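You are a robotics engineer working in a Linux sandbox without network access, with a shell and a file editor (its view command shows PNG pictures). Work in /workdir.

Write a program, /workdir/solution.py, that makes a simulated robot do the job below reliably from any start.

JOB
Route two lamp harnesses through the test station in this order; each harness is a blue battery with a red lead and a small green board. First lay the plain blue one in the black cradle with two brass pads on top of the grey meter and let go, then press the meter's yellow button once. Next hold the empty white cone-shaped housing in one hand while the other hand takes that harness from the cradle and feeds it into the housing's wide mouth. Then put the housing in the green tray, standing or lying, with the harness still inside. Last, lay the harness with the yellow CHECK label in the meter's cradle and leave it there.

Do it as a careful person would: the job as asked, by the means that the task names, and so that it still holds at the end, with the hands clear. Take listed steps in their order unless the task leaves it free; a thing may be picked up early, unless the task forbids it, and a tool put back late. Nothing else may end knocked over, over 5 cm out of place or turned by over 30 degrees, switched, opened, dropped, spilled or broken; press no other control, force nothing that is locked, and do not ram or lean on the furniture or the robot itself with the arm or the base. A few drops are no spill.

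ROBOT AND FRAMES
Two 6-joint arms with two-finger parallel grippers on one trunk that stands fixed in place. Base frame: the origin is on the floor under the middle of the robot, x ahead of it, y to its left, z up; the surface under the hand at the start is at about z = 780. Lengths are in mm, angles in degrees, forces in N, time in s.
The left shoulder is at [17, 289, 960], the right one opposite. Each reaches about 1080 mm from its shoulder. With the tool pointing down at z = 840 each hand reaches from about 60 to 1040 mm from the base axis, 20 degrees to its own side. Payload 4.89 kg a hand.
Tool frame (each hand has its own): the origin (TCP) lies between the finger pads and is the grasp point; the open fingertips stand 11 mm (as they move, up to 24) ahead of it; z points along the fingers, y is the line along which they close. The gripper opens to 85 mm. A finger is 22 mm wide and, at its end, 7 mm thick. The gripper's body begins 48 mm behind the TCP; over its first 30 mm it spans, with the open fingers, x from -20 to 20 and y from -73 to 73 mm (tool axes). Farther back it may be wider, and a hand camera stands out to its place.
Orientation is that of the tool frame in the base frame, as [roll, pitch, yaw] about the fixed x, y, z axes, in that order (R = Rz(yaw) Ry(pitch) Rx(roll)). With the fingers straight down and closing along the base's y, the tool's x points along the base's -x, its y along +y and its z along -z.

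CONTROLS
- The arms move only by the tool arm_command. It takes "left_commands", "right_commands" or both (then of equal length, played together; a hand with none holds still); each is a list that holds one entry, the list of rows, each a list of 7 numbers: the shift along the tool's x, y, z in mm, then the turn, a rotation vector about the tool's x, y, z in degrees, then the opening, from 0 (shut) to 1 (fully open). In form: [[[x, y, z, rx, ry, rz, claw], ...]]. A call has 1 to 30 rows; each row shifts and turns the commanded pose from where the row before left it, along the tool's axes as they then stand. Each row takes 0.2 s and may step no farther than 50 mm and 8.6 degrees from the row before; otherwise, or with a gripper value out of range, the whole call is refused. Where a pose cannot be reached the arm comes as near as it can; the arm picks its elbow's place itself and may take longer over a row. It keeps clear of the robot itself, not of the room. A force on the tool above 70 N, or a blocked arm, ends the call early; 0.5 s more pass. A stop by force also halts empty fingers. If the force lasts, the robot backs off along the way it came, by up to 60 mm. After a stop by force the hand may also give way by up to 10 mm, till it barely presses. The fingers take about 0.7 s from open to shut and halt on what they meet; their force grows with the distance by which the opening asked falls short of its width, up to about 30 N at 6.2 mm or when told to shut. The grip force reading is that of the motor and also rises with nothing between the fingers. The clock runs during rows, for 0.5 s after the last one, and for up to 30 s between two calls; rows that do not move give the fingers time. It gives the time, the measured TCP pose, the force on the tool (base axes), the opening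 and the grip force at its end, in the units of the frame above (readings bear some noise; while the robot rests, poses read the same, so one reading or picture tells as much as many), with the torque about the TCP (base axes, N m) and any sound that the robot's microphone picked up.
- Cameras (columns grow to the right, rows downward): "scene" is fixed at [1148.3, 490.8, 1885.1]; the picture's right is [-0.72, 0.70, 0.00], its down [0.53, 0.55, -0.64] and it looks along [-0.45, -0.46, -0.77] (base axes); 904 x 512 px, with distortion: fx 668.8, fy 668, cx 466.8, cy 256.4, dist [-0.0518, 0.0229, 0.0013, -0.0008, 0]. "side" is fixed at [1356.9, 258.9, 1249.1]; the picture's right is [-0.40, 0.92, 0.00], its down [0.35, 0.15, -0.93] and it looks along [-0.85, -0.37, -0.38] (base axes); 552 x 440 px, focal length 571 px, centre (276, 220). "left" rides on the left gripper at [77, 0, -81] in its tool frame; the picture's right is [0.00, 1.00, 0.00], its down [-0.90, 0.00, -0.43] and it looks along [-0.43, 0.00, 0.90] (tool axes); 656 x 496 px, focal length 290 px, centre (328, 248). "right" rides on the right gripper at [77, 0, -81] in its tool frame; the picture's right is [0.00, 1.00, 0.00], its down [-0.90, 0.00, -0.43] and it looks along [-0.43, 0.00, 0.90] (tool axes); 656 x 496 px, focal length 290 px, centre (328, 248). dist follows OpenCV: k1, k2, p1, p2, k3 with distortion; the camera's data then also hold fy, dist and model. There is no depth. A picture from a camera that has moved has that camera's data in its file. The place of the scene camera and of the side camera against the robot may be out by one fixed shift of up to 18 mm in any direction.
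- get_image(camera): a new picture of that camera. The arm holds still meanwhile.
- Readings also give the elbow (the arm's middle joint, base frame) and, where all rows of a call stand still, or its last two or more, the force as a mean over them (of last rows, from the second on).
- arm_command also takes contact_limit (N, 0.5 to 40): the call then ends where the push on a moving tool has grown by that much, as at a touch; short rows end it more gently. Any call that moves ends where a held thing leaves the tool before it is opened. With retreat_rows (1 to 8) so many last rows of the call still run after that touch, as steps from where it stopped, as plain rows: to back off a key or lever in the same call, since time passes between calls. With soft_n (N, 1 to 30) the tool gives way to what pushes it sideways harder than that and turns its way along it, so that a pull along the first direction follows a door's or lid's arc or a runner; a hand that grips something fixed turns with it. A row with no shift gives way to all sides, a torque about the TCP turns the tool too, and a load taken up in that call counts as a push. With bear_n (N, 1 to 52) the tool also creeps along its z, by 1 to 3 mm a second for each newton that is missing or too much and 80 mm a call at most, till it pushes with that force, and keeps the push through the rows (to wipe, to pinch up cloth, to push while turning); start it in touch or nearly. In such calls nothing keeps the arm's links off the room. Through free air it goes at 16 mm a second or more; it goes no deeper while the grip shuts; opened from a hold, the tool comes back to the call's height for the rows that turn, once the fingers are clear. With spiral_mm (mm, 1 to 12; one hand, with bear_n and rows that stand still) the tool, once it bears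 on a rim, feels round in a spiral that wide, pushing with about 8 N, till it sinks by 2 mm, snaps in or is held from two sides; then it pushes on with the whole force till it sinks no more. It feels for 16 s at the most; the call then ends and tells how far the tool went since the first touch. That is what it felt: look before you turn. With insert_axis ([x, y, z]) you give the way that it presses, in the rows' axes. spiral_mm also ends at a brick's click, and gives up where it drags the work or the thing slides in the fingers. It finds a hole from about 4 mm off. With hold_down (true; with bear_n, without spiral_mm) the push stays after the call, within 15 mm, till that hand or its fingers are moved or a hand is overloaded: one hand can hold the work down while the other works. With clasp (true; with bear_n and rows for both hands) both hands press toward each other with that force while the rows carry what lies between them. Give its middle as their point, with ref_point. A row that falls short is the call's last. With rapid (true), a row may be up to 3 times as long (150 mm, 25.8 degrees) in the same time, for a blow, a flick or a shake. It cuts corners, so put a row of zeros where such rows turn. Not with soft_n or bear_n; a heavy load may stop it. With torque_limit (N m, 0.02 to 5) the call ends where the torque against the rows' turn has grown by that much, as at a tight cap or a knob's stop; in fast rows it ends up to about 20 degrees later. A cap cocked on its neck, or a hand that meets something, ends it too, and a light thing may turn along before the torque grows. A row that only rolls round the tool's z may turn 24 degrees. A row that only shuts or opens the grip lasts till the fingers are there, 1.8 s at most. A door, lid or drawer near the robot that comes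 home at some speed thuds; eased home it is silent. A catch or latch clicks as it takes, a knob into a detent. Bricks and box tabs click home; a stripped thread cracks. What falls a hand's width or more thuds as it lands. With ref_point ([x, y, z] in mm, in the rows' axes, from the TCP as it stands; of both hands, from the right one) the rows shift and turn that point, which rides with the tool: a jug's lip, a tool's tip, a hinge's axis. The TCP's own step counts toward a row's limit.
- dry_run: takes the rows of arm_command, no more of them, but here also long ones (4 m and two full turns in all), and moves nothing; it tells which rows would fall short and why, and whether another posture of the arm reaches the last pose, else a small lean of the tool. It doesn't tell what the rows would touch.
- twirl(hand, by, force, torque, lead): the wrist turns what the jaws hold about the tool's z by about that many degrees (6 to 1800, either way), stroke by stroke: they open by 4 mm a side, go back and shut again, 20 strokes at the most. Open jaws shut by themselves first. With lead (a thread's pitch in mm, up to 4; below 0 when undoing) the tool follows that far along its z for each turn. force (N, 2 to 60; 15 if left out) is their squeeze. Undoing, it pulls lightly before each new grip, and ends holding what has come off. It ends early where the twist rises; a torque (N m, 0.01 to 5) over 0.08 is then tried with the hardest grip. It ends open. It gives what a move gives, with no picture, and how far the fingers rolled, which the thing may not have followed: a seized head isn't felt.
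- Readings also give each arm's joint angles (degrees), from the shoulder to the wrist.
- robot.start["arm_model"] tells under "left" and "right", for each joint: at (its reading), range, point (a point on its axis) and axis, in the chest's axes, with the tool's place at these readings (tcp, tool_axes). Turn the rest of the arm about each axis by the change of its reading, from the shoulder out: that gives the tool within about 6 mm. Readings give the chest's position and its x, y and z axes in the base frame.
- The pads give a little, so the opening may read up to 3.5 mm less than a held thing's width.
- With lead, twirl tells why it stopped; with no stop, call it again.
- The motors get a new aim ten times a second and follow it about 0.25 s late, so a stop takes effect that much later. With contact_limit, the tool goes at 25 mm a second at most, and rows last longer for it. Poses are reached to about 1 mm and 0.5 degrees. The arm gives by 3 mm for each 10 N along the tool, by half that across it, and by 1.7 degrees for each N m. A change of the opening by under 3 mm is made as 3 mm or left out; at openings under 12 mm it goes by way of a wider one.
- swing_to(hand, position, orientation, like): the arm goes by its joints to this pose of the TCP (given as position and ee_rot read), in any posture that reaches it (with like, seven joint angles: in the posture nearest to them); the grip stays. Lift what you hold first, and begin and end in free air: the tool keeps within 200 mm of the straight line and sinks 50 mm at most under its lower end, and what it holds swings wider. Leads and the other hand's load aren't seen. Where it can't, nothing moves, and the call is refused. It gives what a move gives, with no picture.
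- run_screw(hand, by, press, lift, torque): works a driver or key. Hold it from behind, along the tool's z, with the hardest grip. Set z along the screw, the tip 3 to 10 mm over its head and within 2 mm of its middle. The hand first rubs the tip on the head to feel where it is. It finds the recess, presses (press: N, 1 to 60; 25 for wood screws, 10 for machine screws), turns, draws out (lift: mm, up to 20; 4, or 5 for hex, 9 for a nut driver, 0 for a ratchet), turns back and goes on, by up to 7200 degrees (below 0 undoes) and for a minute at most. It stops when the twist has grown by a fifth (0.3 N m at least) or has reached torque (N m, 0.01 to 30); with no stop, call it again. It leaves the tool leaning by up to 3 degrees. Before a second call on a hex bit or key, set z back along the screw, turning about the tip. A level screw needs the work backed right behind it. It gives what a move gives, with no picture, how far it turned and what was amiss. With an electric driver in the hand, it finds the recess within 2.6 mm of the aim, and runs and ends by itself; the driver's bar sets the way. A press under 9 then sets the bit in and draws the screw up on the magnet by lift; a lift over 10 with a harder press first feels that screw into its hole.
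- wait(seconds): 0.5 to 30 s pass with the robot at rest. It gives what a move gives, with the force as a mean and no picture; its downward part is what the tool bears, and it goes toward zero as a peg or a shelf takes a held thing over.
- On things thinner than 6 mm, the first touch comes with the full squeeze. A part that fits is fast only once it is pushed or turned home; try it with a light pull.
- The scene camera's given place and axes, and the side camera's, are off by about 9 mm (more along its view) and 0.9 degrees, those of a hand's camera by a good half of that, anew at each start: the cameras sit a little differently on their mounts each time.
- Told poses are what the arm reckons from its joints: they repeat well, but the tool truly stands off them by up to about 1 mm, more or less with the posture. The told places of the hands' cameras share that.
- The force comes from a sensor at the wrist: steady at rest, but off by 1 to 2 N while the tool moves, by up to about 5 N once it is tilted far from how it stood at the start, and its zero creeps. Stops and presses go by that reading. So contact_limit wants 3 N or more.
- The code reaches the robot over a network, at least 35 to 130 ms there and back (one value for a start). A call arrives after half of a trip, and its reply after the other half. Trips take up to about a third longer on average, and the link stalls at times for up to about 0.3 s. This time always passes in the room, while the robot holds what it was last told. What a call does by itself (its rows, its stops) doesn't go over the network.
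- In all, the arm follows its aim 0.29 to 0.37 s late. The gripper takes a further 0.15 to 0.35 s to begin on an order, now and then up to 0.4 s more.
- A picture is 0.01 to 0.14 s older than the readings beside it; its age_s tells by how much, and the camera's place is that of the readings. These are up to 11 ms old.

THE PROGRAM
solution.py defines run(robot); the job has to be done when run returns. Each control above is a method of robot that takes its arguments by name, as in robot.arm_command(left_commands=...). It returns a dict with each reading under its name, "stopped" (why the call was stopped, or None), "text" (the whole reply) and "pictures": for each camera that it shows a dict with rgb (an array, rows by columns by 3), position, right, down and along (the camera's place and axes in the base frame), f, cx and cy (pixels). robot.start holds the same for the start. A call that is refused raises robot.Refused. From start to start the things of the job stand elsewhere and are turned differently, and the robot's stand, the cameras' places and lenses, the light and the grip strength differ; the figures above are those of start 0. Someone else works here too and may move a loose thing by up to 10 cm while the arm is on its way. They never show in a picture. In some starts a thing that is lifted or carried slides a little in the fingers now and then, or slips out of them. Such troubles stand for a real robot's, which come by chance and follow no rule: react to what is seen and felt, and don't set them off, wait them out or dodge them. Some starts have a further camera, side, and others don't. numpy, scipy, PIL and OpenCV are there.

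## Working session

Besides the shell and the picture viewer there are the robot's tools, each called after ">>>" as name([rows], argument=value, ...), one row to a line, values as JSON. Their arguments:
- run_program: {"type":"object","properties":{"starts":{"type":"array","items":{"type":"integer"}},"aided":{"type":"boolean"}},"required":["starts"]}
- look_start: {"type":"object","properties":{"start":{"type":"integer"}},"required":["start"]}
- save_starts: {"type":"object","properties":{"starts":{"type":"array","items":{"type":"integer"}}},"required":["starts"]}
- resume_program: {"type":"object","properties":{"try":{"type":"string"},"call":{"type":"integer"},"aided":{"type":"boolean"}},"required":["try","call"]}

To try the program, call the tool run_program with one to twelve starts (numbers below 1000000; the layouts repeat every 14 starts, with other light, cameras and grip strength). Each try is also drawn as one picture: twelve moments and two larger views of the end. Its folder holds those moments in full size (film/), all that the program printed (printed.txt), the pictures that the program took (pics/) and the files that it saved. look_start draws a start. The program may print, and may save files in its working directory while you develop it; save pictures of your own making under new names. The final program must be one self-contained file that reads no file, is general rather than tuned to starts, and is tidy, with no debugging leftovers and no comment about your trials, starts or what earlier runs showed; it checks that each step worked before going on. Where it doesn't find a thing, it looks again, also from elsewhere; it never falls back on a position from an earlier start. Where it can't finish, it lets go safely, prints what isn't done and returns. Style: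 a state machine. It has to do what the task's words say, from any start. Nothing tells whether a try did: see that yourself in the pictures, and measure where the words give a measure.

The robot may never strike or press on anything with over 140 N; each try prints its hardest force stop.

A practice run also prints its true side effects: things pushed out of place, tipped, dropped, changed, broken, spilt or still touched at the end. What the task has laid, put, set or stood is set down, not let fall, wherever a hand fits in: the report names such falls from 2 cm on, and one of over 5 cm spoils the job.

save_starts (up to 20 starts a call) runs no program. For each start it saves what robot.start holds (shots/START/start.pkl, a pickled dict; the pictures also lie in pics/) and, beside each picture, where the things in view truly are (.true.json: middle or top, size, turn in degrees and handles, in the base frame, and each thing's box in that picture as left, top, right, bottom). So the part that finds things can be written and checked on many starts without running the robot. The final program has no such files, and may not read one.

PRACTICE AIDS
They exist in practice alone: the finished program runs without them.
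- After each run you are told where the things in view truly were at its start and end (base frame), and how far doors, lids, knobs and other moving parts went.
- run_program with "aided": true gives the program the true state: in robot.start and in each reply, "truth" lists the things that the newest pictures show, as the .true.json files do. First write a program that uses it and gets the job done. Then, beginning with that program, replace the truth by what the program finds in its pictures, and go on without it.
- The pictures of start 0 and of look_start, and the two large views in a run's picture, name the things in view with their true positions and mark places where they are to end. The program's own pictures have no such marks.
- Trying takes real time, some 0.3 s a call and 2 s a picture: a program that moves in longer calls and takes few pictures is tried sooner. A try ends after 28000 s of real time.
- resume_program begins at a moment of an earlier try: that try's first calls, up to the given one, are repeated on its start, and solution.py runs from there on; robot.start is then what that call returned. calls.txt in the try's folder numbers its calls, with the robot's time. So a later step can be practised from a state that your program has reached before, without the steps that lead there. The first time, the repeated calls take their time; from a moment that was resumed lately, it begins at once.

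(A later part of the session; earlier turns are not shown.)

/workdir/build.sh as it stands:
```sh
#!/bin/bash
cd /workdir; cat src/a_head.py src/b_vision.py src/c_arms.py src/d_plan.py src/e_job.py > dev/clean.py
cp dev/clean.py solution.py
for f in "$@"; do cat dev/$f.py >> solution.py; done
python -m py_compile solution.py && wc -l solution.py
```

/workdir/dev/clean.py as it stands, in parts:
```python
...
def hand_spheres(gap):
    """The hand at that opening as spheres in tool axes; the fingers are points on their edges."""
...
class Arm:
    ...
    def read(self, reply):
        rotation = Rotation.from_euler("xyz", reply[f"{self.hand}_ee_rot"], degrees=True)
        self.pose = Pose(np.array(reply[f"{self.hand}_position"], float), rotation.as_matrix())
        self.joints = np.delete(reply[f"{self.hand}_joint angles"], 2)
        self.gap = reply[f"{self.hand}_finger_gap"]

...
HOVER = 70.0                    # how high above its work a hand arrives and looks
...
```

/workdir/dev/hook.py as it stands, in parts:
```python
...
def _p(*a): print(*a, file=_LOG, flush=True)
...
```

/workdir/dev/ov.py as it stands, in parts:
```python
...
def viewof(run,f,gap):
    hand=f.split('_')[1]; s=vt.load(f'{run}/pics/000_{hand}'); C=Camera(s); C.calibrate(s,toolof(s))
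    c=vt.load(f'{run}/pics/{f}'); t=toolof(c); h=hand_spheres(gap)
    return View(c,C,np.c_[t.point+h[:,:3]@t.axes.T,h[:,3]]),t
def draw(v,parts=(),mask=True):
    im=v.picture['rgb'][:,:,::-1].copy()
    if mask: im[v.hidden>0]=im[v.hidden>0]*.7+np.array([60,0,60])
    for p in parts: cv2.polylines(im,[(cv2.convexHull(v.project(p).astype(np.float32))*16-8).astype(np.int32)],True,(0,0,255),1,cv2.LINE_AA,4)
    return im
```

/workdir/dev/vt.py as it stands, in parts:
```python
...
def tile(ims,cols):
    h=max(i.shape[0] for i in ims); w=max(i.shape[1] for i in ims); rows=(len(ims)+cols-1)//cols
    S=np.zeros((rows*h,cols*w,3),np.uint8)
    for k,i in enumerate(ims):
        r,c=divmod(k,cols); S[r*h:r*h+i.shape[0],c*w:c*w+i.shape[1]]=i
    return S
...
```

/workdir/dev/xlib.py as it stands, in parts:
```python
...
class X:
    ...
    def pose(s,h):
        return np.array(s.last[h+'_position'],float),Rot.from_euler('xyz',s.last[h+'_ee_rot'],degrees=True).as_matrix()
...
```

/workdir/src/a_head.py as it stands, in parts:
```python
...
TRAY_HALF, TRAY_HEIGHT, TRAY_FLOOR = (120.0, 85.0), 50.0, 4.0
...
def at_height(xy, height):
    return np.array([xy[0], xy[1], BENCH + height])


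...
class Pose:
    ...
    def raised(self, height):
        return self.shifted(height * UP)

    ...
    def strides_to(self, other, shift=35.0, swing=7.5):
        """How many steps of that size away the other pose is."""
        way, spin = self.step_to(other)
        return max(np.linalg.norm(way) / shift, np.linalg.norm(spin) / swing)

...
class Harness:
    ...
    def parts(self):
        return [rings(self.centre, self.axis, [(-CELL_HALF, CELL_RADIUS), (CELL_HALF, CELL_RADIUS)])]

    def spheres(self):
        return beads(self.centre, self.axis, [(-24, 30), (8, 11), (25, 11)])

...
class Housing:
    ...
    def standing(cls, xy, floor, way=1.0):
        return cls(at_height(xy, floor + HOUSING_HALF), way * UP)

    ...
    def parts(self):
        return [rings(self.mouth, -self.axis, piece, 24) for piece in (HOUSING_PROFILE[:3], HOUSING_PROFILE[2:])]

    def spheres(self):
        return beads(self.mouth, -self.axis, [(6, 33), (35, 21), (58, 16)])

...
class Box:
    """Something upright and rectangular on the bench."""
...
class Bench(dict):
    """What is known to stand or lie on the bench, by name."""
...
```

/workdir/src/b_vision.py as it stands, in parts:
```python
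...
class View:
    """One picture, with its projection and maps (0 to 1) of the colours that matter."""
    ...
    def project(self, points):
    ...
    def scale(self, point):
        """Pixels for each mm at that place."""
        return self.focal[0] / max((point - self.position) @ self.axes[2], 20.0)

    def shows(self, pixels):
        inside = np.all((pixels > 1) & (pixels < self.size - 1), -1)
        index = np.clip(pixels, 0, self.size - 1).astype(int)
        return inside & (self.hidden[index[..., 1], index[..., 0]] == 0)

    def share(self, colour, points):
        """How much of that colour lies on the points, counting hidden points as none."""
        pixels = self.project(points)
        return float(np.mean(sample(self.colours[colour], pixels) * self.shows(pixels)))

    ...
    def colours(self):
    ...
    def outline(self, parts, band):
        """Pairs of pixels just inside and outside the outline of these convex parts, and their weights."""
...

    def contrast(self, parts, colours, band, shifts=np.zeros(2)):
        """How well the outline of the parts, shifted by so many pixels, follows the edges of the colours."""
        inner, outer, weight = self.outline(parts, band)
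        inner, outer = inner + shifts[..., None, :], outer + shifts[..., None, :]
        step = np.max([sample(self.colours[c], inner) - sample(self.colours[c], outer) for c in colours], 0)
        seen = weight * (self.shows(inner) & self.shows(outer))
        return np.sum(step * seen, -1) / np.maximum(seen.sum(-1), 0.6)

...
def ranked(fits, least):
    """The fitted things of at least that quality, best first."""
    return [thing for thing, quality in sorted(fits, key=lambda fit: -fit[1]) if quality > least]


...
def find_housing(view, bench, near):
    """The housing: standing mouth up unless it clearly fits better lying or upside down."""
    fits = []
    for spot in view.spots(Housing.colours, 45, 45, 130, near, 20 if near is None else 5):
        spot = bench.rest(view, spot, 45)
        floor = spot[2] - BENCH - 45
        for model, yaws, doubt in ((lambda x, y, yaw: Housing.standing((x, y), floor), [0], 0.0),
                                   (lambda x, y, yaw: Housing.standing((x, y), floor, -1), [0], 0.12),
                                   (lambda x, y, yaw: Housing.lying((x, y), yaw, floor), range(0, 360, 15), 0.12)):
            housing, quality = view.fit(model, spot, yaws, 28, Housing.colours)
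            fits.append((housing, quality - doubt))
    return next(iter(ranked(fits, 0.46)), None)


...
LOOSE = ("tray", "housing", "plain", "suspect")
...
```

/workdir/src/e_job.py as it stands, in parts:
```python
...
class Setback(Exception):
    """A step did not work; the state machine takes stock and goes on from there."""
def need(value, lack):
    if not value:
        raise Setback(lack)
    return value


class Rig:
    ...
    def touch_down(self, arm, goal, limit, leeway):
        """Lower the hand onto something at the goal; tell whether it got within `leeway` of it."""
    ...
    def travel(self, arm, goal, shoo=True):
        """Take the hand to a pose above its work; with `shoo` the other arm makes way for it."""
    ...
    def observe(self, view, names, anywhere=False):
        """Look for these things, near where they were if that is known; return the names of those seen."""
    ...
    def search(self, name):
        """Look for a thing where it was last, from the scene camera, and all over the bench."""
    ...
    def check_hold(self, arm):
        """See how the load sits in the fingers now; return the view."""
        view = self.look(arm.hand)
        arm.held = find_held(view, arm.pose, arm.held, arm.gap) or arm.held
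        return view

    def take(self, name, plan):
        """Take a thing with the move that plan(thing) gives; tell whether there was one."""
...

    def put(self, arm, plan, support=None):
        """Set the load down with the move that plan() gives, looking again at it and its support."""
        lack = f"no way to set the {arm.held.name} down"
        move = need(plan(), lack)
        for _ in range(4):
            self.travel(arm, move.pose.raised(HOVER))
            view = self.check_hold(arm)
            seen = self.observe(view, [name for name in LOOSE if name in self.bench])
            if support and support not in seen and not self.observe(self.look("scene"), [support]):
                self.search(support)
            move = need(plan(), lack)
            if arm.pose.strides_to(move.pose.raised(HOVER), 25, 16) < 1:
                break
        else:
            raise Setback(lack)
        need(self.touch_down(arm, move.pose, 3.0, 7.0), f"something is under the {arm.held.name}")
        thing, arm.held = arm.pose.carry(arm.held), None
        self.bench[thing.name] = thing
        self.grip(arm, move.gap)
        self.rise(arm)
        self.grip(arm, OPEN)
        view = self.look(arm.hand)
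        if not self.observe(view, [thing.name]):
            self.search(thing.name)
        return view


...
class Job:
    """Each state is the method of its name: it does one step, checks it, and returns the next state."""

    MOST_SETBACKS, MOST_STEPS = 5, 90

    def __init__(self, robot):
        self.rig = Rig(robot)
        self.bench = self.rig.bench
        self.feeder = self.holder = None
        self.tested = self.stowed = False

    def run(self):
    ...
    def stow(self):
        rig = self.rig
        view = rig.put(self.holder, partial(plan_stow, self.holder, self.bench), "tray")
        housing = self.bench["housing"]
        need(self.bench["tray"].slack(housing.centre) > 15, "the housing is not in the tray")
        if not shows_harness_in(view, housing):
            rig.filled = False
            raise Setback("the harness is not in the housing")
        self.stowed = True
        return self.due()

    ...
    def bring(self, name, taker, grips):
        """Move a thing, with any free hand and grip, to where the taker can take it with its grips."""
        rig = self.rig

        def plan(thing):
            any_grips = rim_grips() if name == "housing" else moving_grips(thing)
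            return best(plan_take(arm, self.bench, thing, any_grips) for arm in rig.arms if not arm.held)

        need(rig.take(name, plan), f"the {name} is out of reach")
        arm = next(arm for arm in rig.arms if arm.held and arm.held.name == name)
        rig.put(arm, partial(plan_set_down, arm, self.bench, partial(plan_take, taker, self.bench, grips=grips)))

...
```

```bash
cd /workdir; ls runs/012_start8/pics | head -30; cat runs/012_start3/log.txt | cut -c1-250 | sed -n '1,200p' | grep -n -A40 '^STOW' | head -80
```

```text
000_left.json
000_left.png
000_right.json
000_right.png
000_scene.json
000_scene.png
000_side.json
000_side.png
001_scene.json
001_scene.png
002_left.json
002_left.png
004_left.json
004_left.png
005_right.json
005_right.png
006_right.json
006_right.png
009_right.json
009_right.png
013_right.json
013_right.png
026_right.json
026_right.png
037_right.json
037_right.png
039_right.json
039_right.png
87:STOW
88-  at left [ 526.3 -325.4  922.6] az-90 q [ 39.  50.  79. 170.  50. 145.]
89- look 71 left
90-      TRUE plain [527.0, -319.0, 893.0] 19
91-      TRUE in hand housing [-26.4   0.4  19.1] 46.0 2
92-    held housing [-24.6   0.   19.6] -> [-25.5   0.   20.7] turn 0.0 gap 62.8
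93-    tray 0.00 --; suspect 0.00 --
94- look 72 scene
95-      TRUE plain [527.0, -318.0, 893.0] 19
96-      TRUE in hand housing [-27.2   0.4  19.7] 46.0 2
97-    tray 0.60 --
98-  at right [ 477.3 -299.7 1011.7] az-30 q [   3.  -12.  125.  126.   98. -148.]
99- look 76 right
100-      TRUE plain [657.0, 126.0, 872.0] 19
101-      TRUE in hand housing [-26.4   0.   19.6] 80.0 2
102-    tray 1.00 [ 527.  -318.6] -1
103-  at left [ 527.6 -316.4  923. ] az-90 q [ 38.  49.  80. 170.  50. 144.]
104- look 80 left
105-      TRUE plain [529.0, -309.0, 894.0] 18
106-      TRUE in hand housing [-26.6   0.6  19.5] 46.0 2
107-    held housing [-25.5   0.   20.7] -> [-25.5   0.   20.7] turn 0.0 gap 62.8
108-    tray 0.00 --; suspect 0.00 --
109- look 81 scene
110-      TRUE plain [529.0, -309.0, 894.0] 18
111-      TRUE in hand housing [-26.6   0.6  19.5] 46.0 2
112-    tray 0.63 --
113-  at right [ 478.3 -289.5 1011.8] az-30 q [   4.  -11.  124.  125.   98. -146.]
114- look 84 right
115-      TRUE plain [658.0, 127.0, 870.0] 18
116-      TRUE in hand housing [-25.9   0.4  19. ] 80.0 3
117-    tray 1.00 [ 528.5 -317.6] -2
118-  at left [ 528.5 -315.7  923.5] az-90 q [ 38.  49.  80. 171.  50. 144.]
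119- look 87 left
120-      TRUE plain [530.0, -308.0, 894.0] 19
121-      TRUE in hand housing [-26.    0.6  19.5] 45.0 2
122-    held housing [-25.5   0.   20.7] -> [-25.5   0.   20.7] turn 0.0 gap 62.8
123-    tray 0.00 --; suspect 0.00 --
124- look 88 scene
125-      TRUE plain [530.0, -308.0, 894.0] 19
126-      TRUE in hand housing [-26.6   0.6  18.7] 45.0 2
127-    tray 0.59 --
--
150:STOW
151-  at left [ 528.4 -316.   923. ] az-90 q [ 38.  49.  80. 170.  50. 144.]
152- look 103 left
153-      TRUE plain [530.0, -309.0, 894.0] 19
154-      TRUE in hand housing [-26.5   0.3  19.7] 46.0 2
155-    held housing [-25.5   0.   20.7] -> [-25.5   0.   20.7] turn 0.0 gap 62.8
156-    tray 0.00 --; suspect 0.00 --
157- look 104 scene
158-      TRUE plain [530.0, -309.0, 894.0] 19
159-      TRUE in hand housing [-26.5   0.3  19.7] 46.0 2
160-    tray 0.62 --
161-  at right [ 479.2 -290.2 1012.6] az-30 q [   4.  -11.  124.  125.   98. -147.]
162- look 107 right
163-      TRUE plain [658.0, 127.0, 872.0] 19
164-      TRUE in hand housing [-26.4   0.1  19.5] 80.0 2
165-    tray 1.00 [ 528.  -319.1] -1
166-  at left [ 528.4 -316.8  922.3] az-90 q [ 38.  49.  80. 171.  50. 144.]
167- look 110 left
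168-      TRUE plain [530.0, -309.0, 893.0] 18
169-      TRUE in hand housing [-26.4   0.6  18.6] 46.0 2
170-    held housing [-25.5   0.   20.7] -> [-25.5   0.   20.7] turn 0.0 gap 62.8
171-    tray 0.00 --; suspect 0.00 --
172- look 111 scene
173-      TRUE plain [530.0, -309.0, 893.0] 18
174-      TRUE in hand housing [-26.4   0.6  18.6] 46.0 2
175-    tray 0.62 --
176-  at right [ 478.9 -290.6 1011.6] az-30 q [   4.  -11.  124.  125.   99. -147.]
177- look 114 right
178-      TRUE plain [658.0, 127.0, 872.0] 18
179-      TRUE in hand housing [-26.6   0.   19.3] 80.0 2
180-    tray 1.00 [ 528.  -318.6] -1
181-  at left [ 528.5 -317.1  921.6] az-90 q [ 38.  49.  80. 170.  50. 144.]
182- look 117 left
183-      TRUE plain [530.0, -310.0, 893.0] 18
184-      TRUE in hand housing [-26.2   0.6  19.4] 46.0 2
185-    held housing [-25.5   0.   20.7] -> [-25.5   0.   20.7] turn 0.0 gap 62.8
186-    tray 0.00 --; suspect 0.00 --
187- look 118 scene
```

View /workdir/runs/012_start8/pics/010_right.png

```text
The path /workdir/runs/012_start8/pics/010_right.png does not exist. Please provide a valid path.
```

```bash
cd /workdir; python - <<'E'
from PIL import Image
a=[Image.open(p).convert('RGB') for p in ['runs/012_start8/pics/013_right.png']]
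import glob
print(sorted(glob.glob('runs/012_start3/pics/*.png')))
E
cat runs/012_start8/calls.txt | head -20
```

```text
['runs/012_start3/pics/000_left.png', 'runs/012_start3/pics/000_right.png', 'runs/012_start3/pics/000_scene.png', 'runs/012_start3/pics/000_side.png', 'runs/012_start3/pics/001_scene.png', 'runs/012_start3/pics/002_left.png', 'runs/012_start3/pics/003_left.png', 'runs/012_start3/pics/005_right.png', 'runs/012_start3/pics/006_right.png', 'runs/012_start3/pics/009_right.png', 'runs/012_start3/pics/012_left.png', 'runs/012_start3/pics/023_right.png', 'runs/012_start3/pics/036_right.png', 'runs/012_start3/pics/047_right.png', 'runs/012_start3/pics/049_right.png', 'runs/012_start3/pics/061_right.png', 'runs/012_start3/pics/071_left.png', 'runs/012_start3/pics/072_right.png', 'runs/012_start3/pics/077_left.png', 'runs/012_start3/pics/078_right.png', 'runs/012_start3/pics/088_left.png', 'runs/012_start3/pics/091_left.png', 'runs/012_start3/pics/092_scene.png', 'runs/012_start3/pics/097_right.png', 'runs/012_start3/pics/101_left.png', 'runs/012_start3/pics/102_scene.png', 'runs/012_start3/pics/105_right.png', 'runs/012_start3/pics/109_left.png', 'runs/012_start3/pics/110_scene.png', 'runs/012_start3/pics/114_right.png', 'runs/012_start3/pics/118_left.png', 'runs/012_start3/pics/119_scene.png', 'runs/012_start3/pics/122_right.png', 'runs/012_start3/pics/127_left.png', 'runs/012_start3/pics/128_scene.png', 'runs/012_start3/pics/131_right.png', 'runs/012_start3/pics/135_left.png', 'runs/012_start3/pics/136_scene.png', 'runs/012_start3/pics/139_right.png', 'runs/012_start3/pics/143_left.png', 'runs/012_start3/pics/144_scene.png', 'runs/012_start3/pics/146_left.png', 'runs/012_start3/pics/147_scene.png', 'runs/012_start3/pics/154_left.png', 'runs/012_start3/pics/159_right.png',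 'runs/012_start3/pics/171_right.png', 'runs/012_start3/pics/180_right.png']
1 0.1 s get_image
2 5.6 s get_image
3 6.2 s get_image
4 7.8 s get_image
5 8.4 s get_image
6 14.3 s arm_command
7 14.4 s get_image
8 23.9 s arm_command
9 27.7 s arm_command
10 27.8 s get_image
11 31.1 s arm_command
12 32.1 s arm_command
13 35.2 s arm_command
14 38.4 s arm_command
15 39.4 s arm_command
16 41.5 s arm_command
17 43.1 s arm_command
18 50.1 s arm_command
19 54.4 s arm_command
20 54.5 s get_image
```

```bash
cd /workdir; python - <<'E'
from PIL import Image
ps=['runs/012_start8/pics/013_right.png','runs/012_start3/pics/091_left.png','runs/012_start3/pics/092_scene.png','runs/012_start3/pics/154_left.png']
ims=[Image.open(p).convert('RGB') for p in ps]
W=Image.new('RGB',(1560,1010))
W.paste(ims[0],(0,0));W.paste(ims[1],(660,0));W.paste(ims[2],(0,498));W.paste(ims[3],(904,498))
W.save('v/a.png')
E
```

```text
(no output)
```

View /workdir/v/a.png

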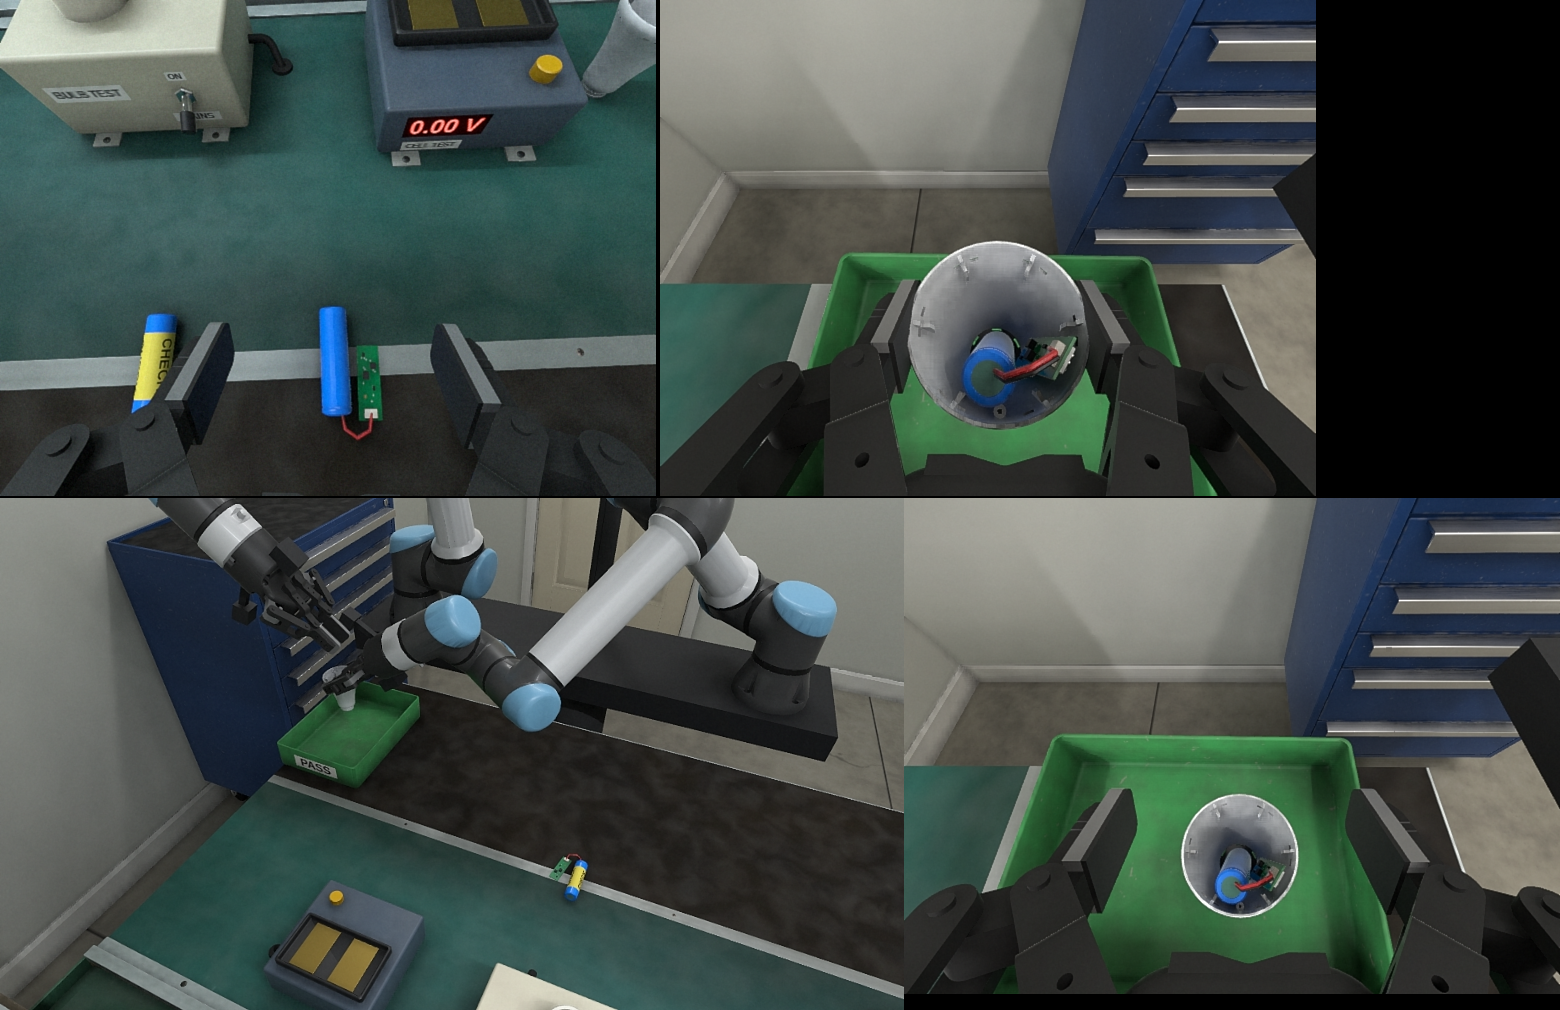

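```bash
cd /workdir; cat dev/ov.py; cat dev/tv.py; cat runs/012_start3/pics/091_left.json; cat dev/vt.py
```

```text
import sys,time,pickle; sys.path.insert(0,'dev')
import vt
exec(open('dev/clean.py').read())
def toolof(c):
    A=np.array([c['right'],c['down'],c['along']]); T=np.array([[0,1,0],unit([-.903,0,-.43]),unit([-.43,0,.903])]); R=A.T@T
    R=frame(R[:,2],R[:,0]); return Pose(c['position']-R@[77,0,-81],R)
def viewof(run,f,gap):
    hand=f.split('_')[1]; s=vt.load(f'{run}/pics/000_{hand}'); C=Camera(s); C.calibrate(s,toolof(s))
    c=vt.load(f'{run}/pics/{f}'); t=toolof(c); h=hand_spheres(gap)
    return View(c,C,np.c_[t.point+h[:,:3]@t.axes.T,h[:,3]]),t
def draw(v,parts=(),mask=True):
    im=v.picture['rgb'][:,:,::-1].copy()
    if mask: im[v.hidden>0]=im[v.hidden>0]*.7+np.array([60,0,60])
    for p in parts: cv2.polylines(im,[(cv2.convexHull(v.project(p).astype(np.float32))*16-8).astype(np.int32)],True,(0,0,255),1,cv2.LINE_AA,4)
    return im
import sys,time,pickle; sys.path.insert(0,'dev')
import vt
exec(open('src/a_head.py').read()+open('src/b_vision.py').read())
_bo=best_of; Q=[]
def best_of(fits,least):
    Q.append(fits); return _bo(fits,least)
S={}
for n in range(int(sys.argv[1]),int(sys.argv[2])):
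    s=pickle.load(open(f'shots/{n}/start.pkl','rb')); T=vt.truth(n); T['meter']=T['cradle']; T['tester']=T['cradle']+[-5,270,0]
    got={}
    for cam in('scene','left','right'):
        pic=s['pictures'][cam]; C=Camera(pic); t0=time.time()
        if cam!='scene':
            if not C.calibrate(pic,np.array(s[cam+'_position']),Rotation.from_euler('xyz',s[cam+'_ee_rot'],degrees=True).as_matrix()): print('CALFAIL')
        v=View(pic,C); b=Bench()
        for k,f in dict(meter=find_meter,tester=find_tester,tray=find_tray,housing=find_housing,plain=find_harness,check=lambda v,b:find_harness(v,b,labelled=True)).items():
            th=f(v,b); d=S.setdefault((k,cam=='scene'),dict(e=[],t=[],f=[],miss=0))
            err=lambda th:np.linalg.norm((th.centre-T[k])[:2])
            lim=55 if cam=='scene' else 20
            t=[q for x,q in Q[-1] if err(x)<lim]; f=[q for x,q in Q[-1] if err(x)>=lim]
            if t: d['t'].append(max(t))
            if f: d['f'].append(max(f))
            if th is None: d['miss']+=1
            else:
                got[k]=1; d['e'].append(err(th))
                if err(th)>lim or (k in('plain','check') and (th.axis[0]<.9 or th.side<0)): print('BAD',n,cam,k,round(err(th)),max(q for x,q in Q[-1]))
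    if len(got)<6: print(n,'only',list(got))
p=lambda a,q,r=2:np.round(np.percentile(a,q),r).tolist() if len(a) else None
for k in sorted(S):
    d=S[k]; print(k,'miss',d['miss'],'of',d['miss']+len(d['e']),'err',p(d['e'],[50,90,100],1),'true',p(d['t'],[0,10,50]),'false',p(d['f'],[50,90,100]))
{"position": [524.9, -301.9, 1032.5], "right": [-1.0, -0.001, -0.0034], "down": [0.0008, 0.8681, -0.4963], "along": [0.0034, -0.4963, -0.8681], "f": 289.6, "cx": 328.0, "cy": 248.0, "age_s": 0.031}import numpy as np, cv2, json
np.set_printoptions(precision=1, suppress=True, linewidth=160)
def load(f):
    f=f[:-4] if f.endswith('.png') else f
    c=json.load(open(f+'.json')); c={k:(np.array(v,float) if isinstance(v,list) else v) for k,v in c.items()}
    c['rgb']=cv2.imread(f+'.png')[:,:,::-1].copy(); return c
def proj(c,P):
    d=np.asarray(P,float)-c['position']; z=d@c['along']; x=d@c['right']/z; y=d@c['down']/z
    if 'dist' in c:
        k1,k2,p1,p2,k3=c['dist']; r=x*x+y*y; g=1+k1*r+k2*r*r+k3*r**3
        x,y=x*g+2*p1*x*y+p2*(r+2*x*x),y*g+p1*(r+2*y*y)+2*p2*x*y
    return np.stack([c['cx']+c['f']*x,c['cy']+c.get('fy',c['f'])*y],-1)
def ray(c,u,v):
    return c['along']+c['right']*(u-c['cx'])/c['f']+c['down']*(v-c['cy'])/c['f']
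def hit(c,u,v,z):
    d=ray(c,u,v); return c['position']+d*(z-c['position'][2])/d[2]
def rect(c,o,a,b,ha,hb,s,grid=10):
    o,a,b=map(lambda v:np.array(v,float),(o,a,b))
    A,B=np.meshgrid(np.arange(-ha*s,ha*s+1)/s,np.arange(-hb*s,hb*s+1)/s)
    uv=proj(c,o+A[...,None]*a+B[...,None]*b).astype(np.float32)-0.5
    im=cv2.remap(np.ascontiguousarray(c['rgb'][:,:,::-1]),uv[...,0],uv[...,1],cv2.INTER_CUBIC)
    if grid:
        for i in range(-(ha//grid)*grid,ha+1,grid):
            for j in range(-(hb//grid)*grid,hb+1,grid):
                cv2.circle(im,(int((i+ha)*s),int((j+hb)*s)),2 if i==0 and j==0 else 1,(0,0,255),-1)
    return im
def tile(ims,cols):
    h=max(i.shape[0] for i in ims); w=max(i.shape[1] for i in ims); rows=(len(ims)+cols-1)//cols
    S=np.zeros((rows*h,cols*w,3),np.uint8)
    for k,i in enumerate(ims):
        r,c=divmod(k,cols); S[r*h:r*h+i.shape[0],c*w:c*w+i.shape[1]]=i
    return S
import glob
def truth(n):
    T={}
    for f in sorted(glob.glob(f'shots/{n}/pics/*.true.json')):
        for t in json.load(open(f))['things']:
            T.setdefault(t['name'],t)
    g=lambda k:np.array(T[k].get('centre',T[k].get('top')),float)
    return dict(plain=g('battery'),check=g('suspect battery'),housing=g('empty housing'),tray=g('green pass tray'),cradle=g('meter cradle'),button=g('yellow test button'),tray_yaw=T['green pass tray']['yaw'])
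```

```bash
cd /workdir; python - <<'E'
import re
p='src/b_vision.py'; s=open(p).read()
s=s.replace('''    def share(self, colour, points):''','''    def frames(self, point, radius):
        """Whether all that lies within the radius of the point is in the picture."""
        return bool(np.all(np.abs(self.project(point) - self.size / 2) < self.size / 2 - radius * self.scale(point)))

    def share(self, colour, points):''')
s=s.replace('''    def contrast(self, parts, colours, band, shifts=np.zeros(2)):
        """How well the outline of the parts, shifted by so many pixels, follows the edges of the colours."""''','''    def contrast(self, parts, colours, band, shifts=np.zeros(2), least_seen=0.6):
        """How well the outline of the parts, shifted by so many pixels, follows the edges of the colours."""''')
s=s.replace("np.maximum(seen.sum(-1), 0.6)","np.maximum(seen.sum(-1), least_seen)")
s=s.replace('''    return next(iter(ranked(fits, 0.46)), None)''','''    return next((housing for housing in ranked(fits, 0.46) if view.frames(housing.centre, 55)), None)''')
s+='''

def shows_tray(view, tray):
    """Whether the tray is still in that place, as far as the hand over it lets that be seen."""
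    return view.contrast(tray.parts(), ["green"], 10 * view.scale(tray.centre), least_seen=0.15) > 0.6
'''
open(p,'w').write(s)
E
./build.sh hook; cat > /tmp/t.py <<'E'
exec(open('dev/ov.py').read())
v,t=viewof('runs/012_start3','091_left',63)
H=Housing(np.array([-25.5,0,20.7]),np.array([np.sin(np.radians(55)),0,-np.cos(np.radians(55))]))
h=np.vstack([hand_spheres(63),H.spheres()])
v=View(v.picture,v.camera,np.c_[t.point+h[:,:3]@t.axes.T,h[:,3]])
for d in [(0,0,0),(8,0,0),(0,8,0),(20,0,0),(-20,0,0),(0,20,0),(0,-20,0),(40,0,0),(0,40,0),(0,-40,0),(100,0,0),(-100,0,0),(0,100,0),(0,-100,0),(0,0,10),(0,0,25)]:
    b=Box(at_height((527+d[0],-319+d[1]),0),-1+d[2],TRAY_HALF,50)
    i,o,w=v.outline(b.parts(),10*v.scale(b.centre))
    print(d,round(float(v.contrast(b.parts(),["green"],10*v.scale(b.centre),least_seen=.15)),2),round(float((w*(v.shows(i)&v.shows(o))).sum()),2))
b=Box(at_height((527,-319),0),-1,TRAY_HALF,50)
a=draw(v,b.parts())
v,t=viewof('runs/012_start8','013_right',85)
print(find_housing(v,Bench(),np.array([968,-157,816.])))
cv2.imwrite('v/a.png',vt.tile([a,draw(v,Housing.standing((968,-157),0).parts())],2))
E
python /tmp/t.py
```

```text
1538 solution.py
(0, 0, 0) 0.79 0.35
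(8, 0, 0) 0.64 0.35
(0, 8, 0) 0.82 0.23
(20, 0, 0) 0.35 0.35
(-20, 0, 0) 0.33 0.35
(0, 20, 0) 0.56 0.19
(0, -20, 0) 0.42 0.4
(40, 0, 0) 0.33 0.31
(0, 40, 0) 0.38 0.19
(0, -40, 0) 0.36 0.81
(100, 0, 0) 0.31 0.27
(-100, 0, 0) 0.13 0.25
(0, 100, 0) 0.28 0.06
(0, -100, 0) 0.32 0.65
(0, 0, 10) 0.34 0.27
(0, 0, 25) 0.12 0.38
None
```

View /workdir/v/a.png

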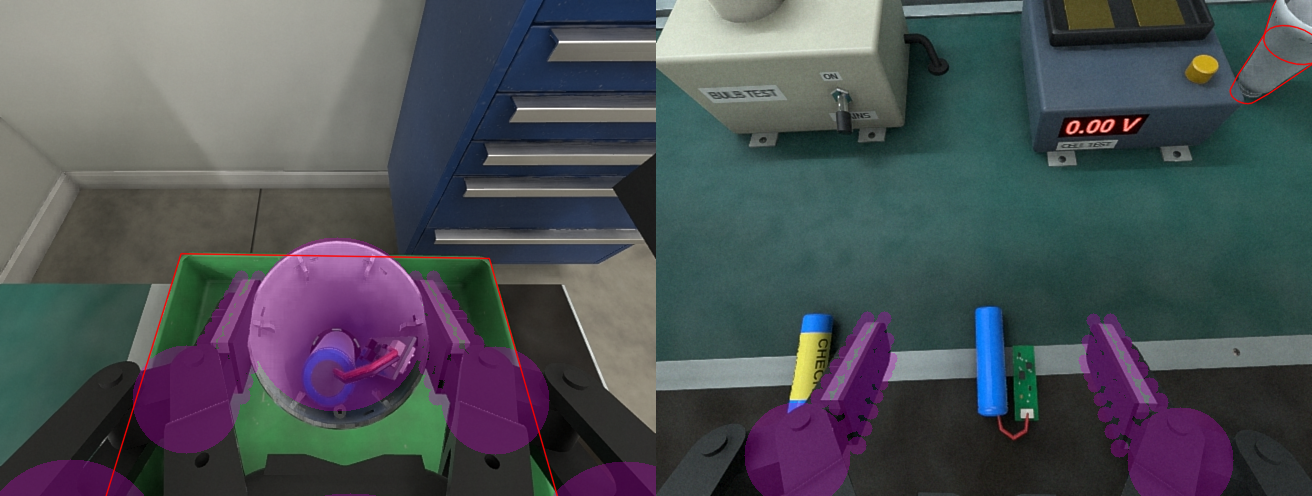

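```bash
cd /workdir; python - <<'E'
p='src/b_vision.py'; s=open(p).read()
s=s.replace('10 * view.scale(tray.centre), least_seen=0.15) > 0.6','15 * view.scale(tray.centre), least_seen=0.15) > 0.6')
open(p,'w').write(s)
p='src/e_job.py'; s=open(p).read()
old=s[s.index('    def put(self, arm, plan, support=None):'):s.index('        need(self.touch_down(arm, move.pose, 3.0, 7.0)')]
new='''    def put(self, arm, plan, in_tray=False):
        """Set the load down with the move that plan() gives, looking again at it and at where it goes."""
        lack = f"no way to set the {arm.held.name} down"
        move = need(plan(), lack)
        for _ in range(4):
            self.travel(arm, move.pose.raised(HOVER))
            view = self.check_hold(arm)
            self.observe(view, [name for name in LOOSE if name in self.bench])
            if in_tray and not shows_tray(view, self.bench["tray"]):
                self.search("tray")
                in_tray = False
            move = need(plan(), lack)
            if arm.pose.strides_to(move.pose.raised(HOVER), 25, 16) < 1:
                break
        else:
            raise Setback(lack)
'''
s=s.replace(old,new)
s=s.replace('partial(plan_stow, self.holder, self.bench), "tray")','partial(plan_stow, self.holder, self.bench), in_tray=True)')
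s=s.replace('''        need(rig.take(name, plan), f"the {name} is out of reach")
''','''        if not rig.take(name, plan):
            rig.search(name)
            raise Setback(f"the {name} is out of reach")
''')
s=s.replace("MOST_SETBACKS, MOST_STEPS = 5, 90","MOST_SETBACKS, MOST_STEPS = 8, 90")
open(p,'w').write(s)
p='dev/hook.py'; s=open(p).read()
s+='''_st = shows_tray
def shows_tray(v, t):
    _p('    tray there', round(float(v.contrast(t.parts(), ["green"], 15 * v.scale(t.centre), least_seen=0.15)), 2)); return _st(v, t)
'''
open(p,'w').write(s)
E
./build.sh hook; grep -h "blue in" runs/01*/log.txt | tr -d '\n'
```

```text
1544 solution.py
    blue in 0.0    blue in 0.0    blue in 0.0    blue in 0.126    blue in 0.098    blue in 0.253    blue in 0.312    blue in 0.258    blue in 0.237
```

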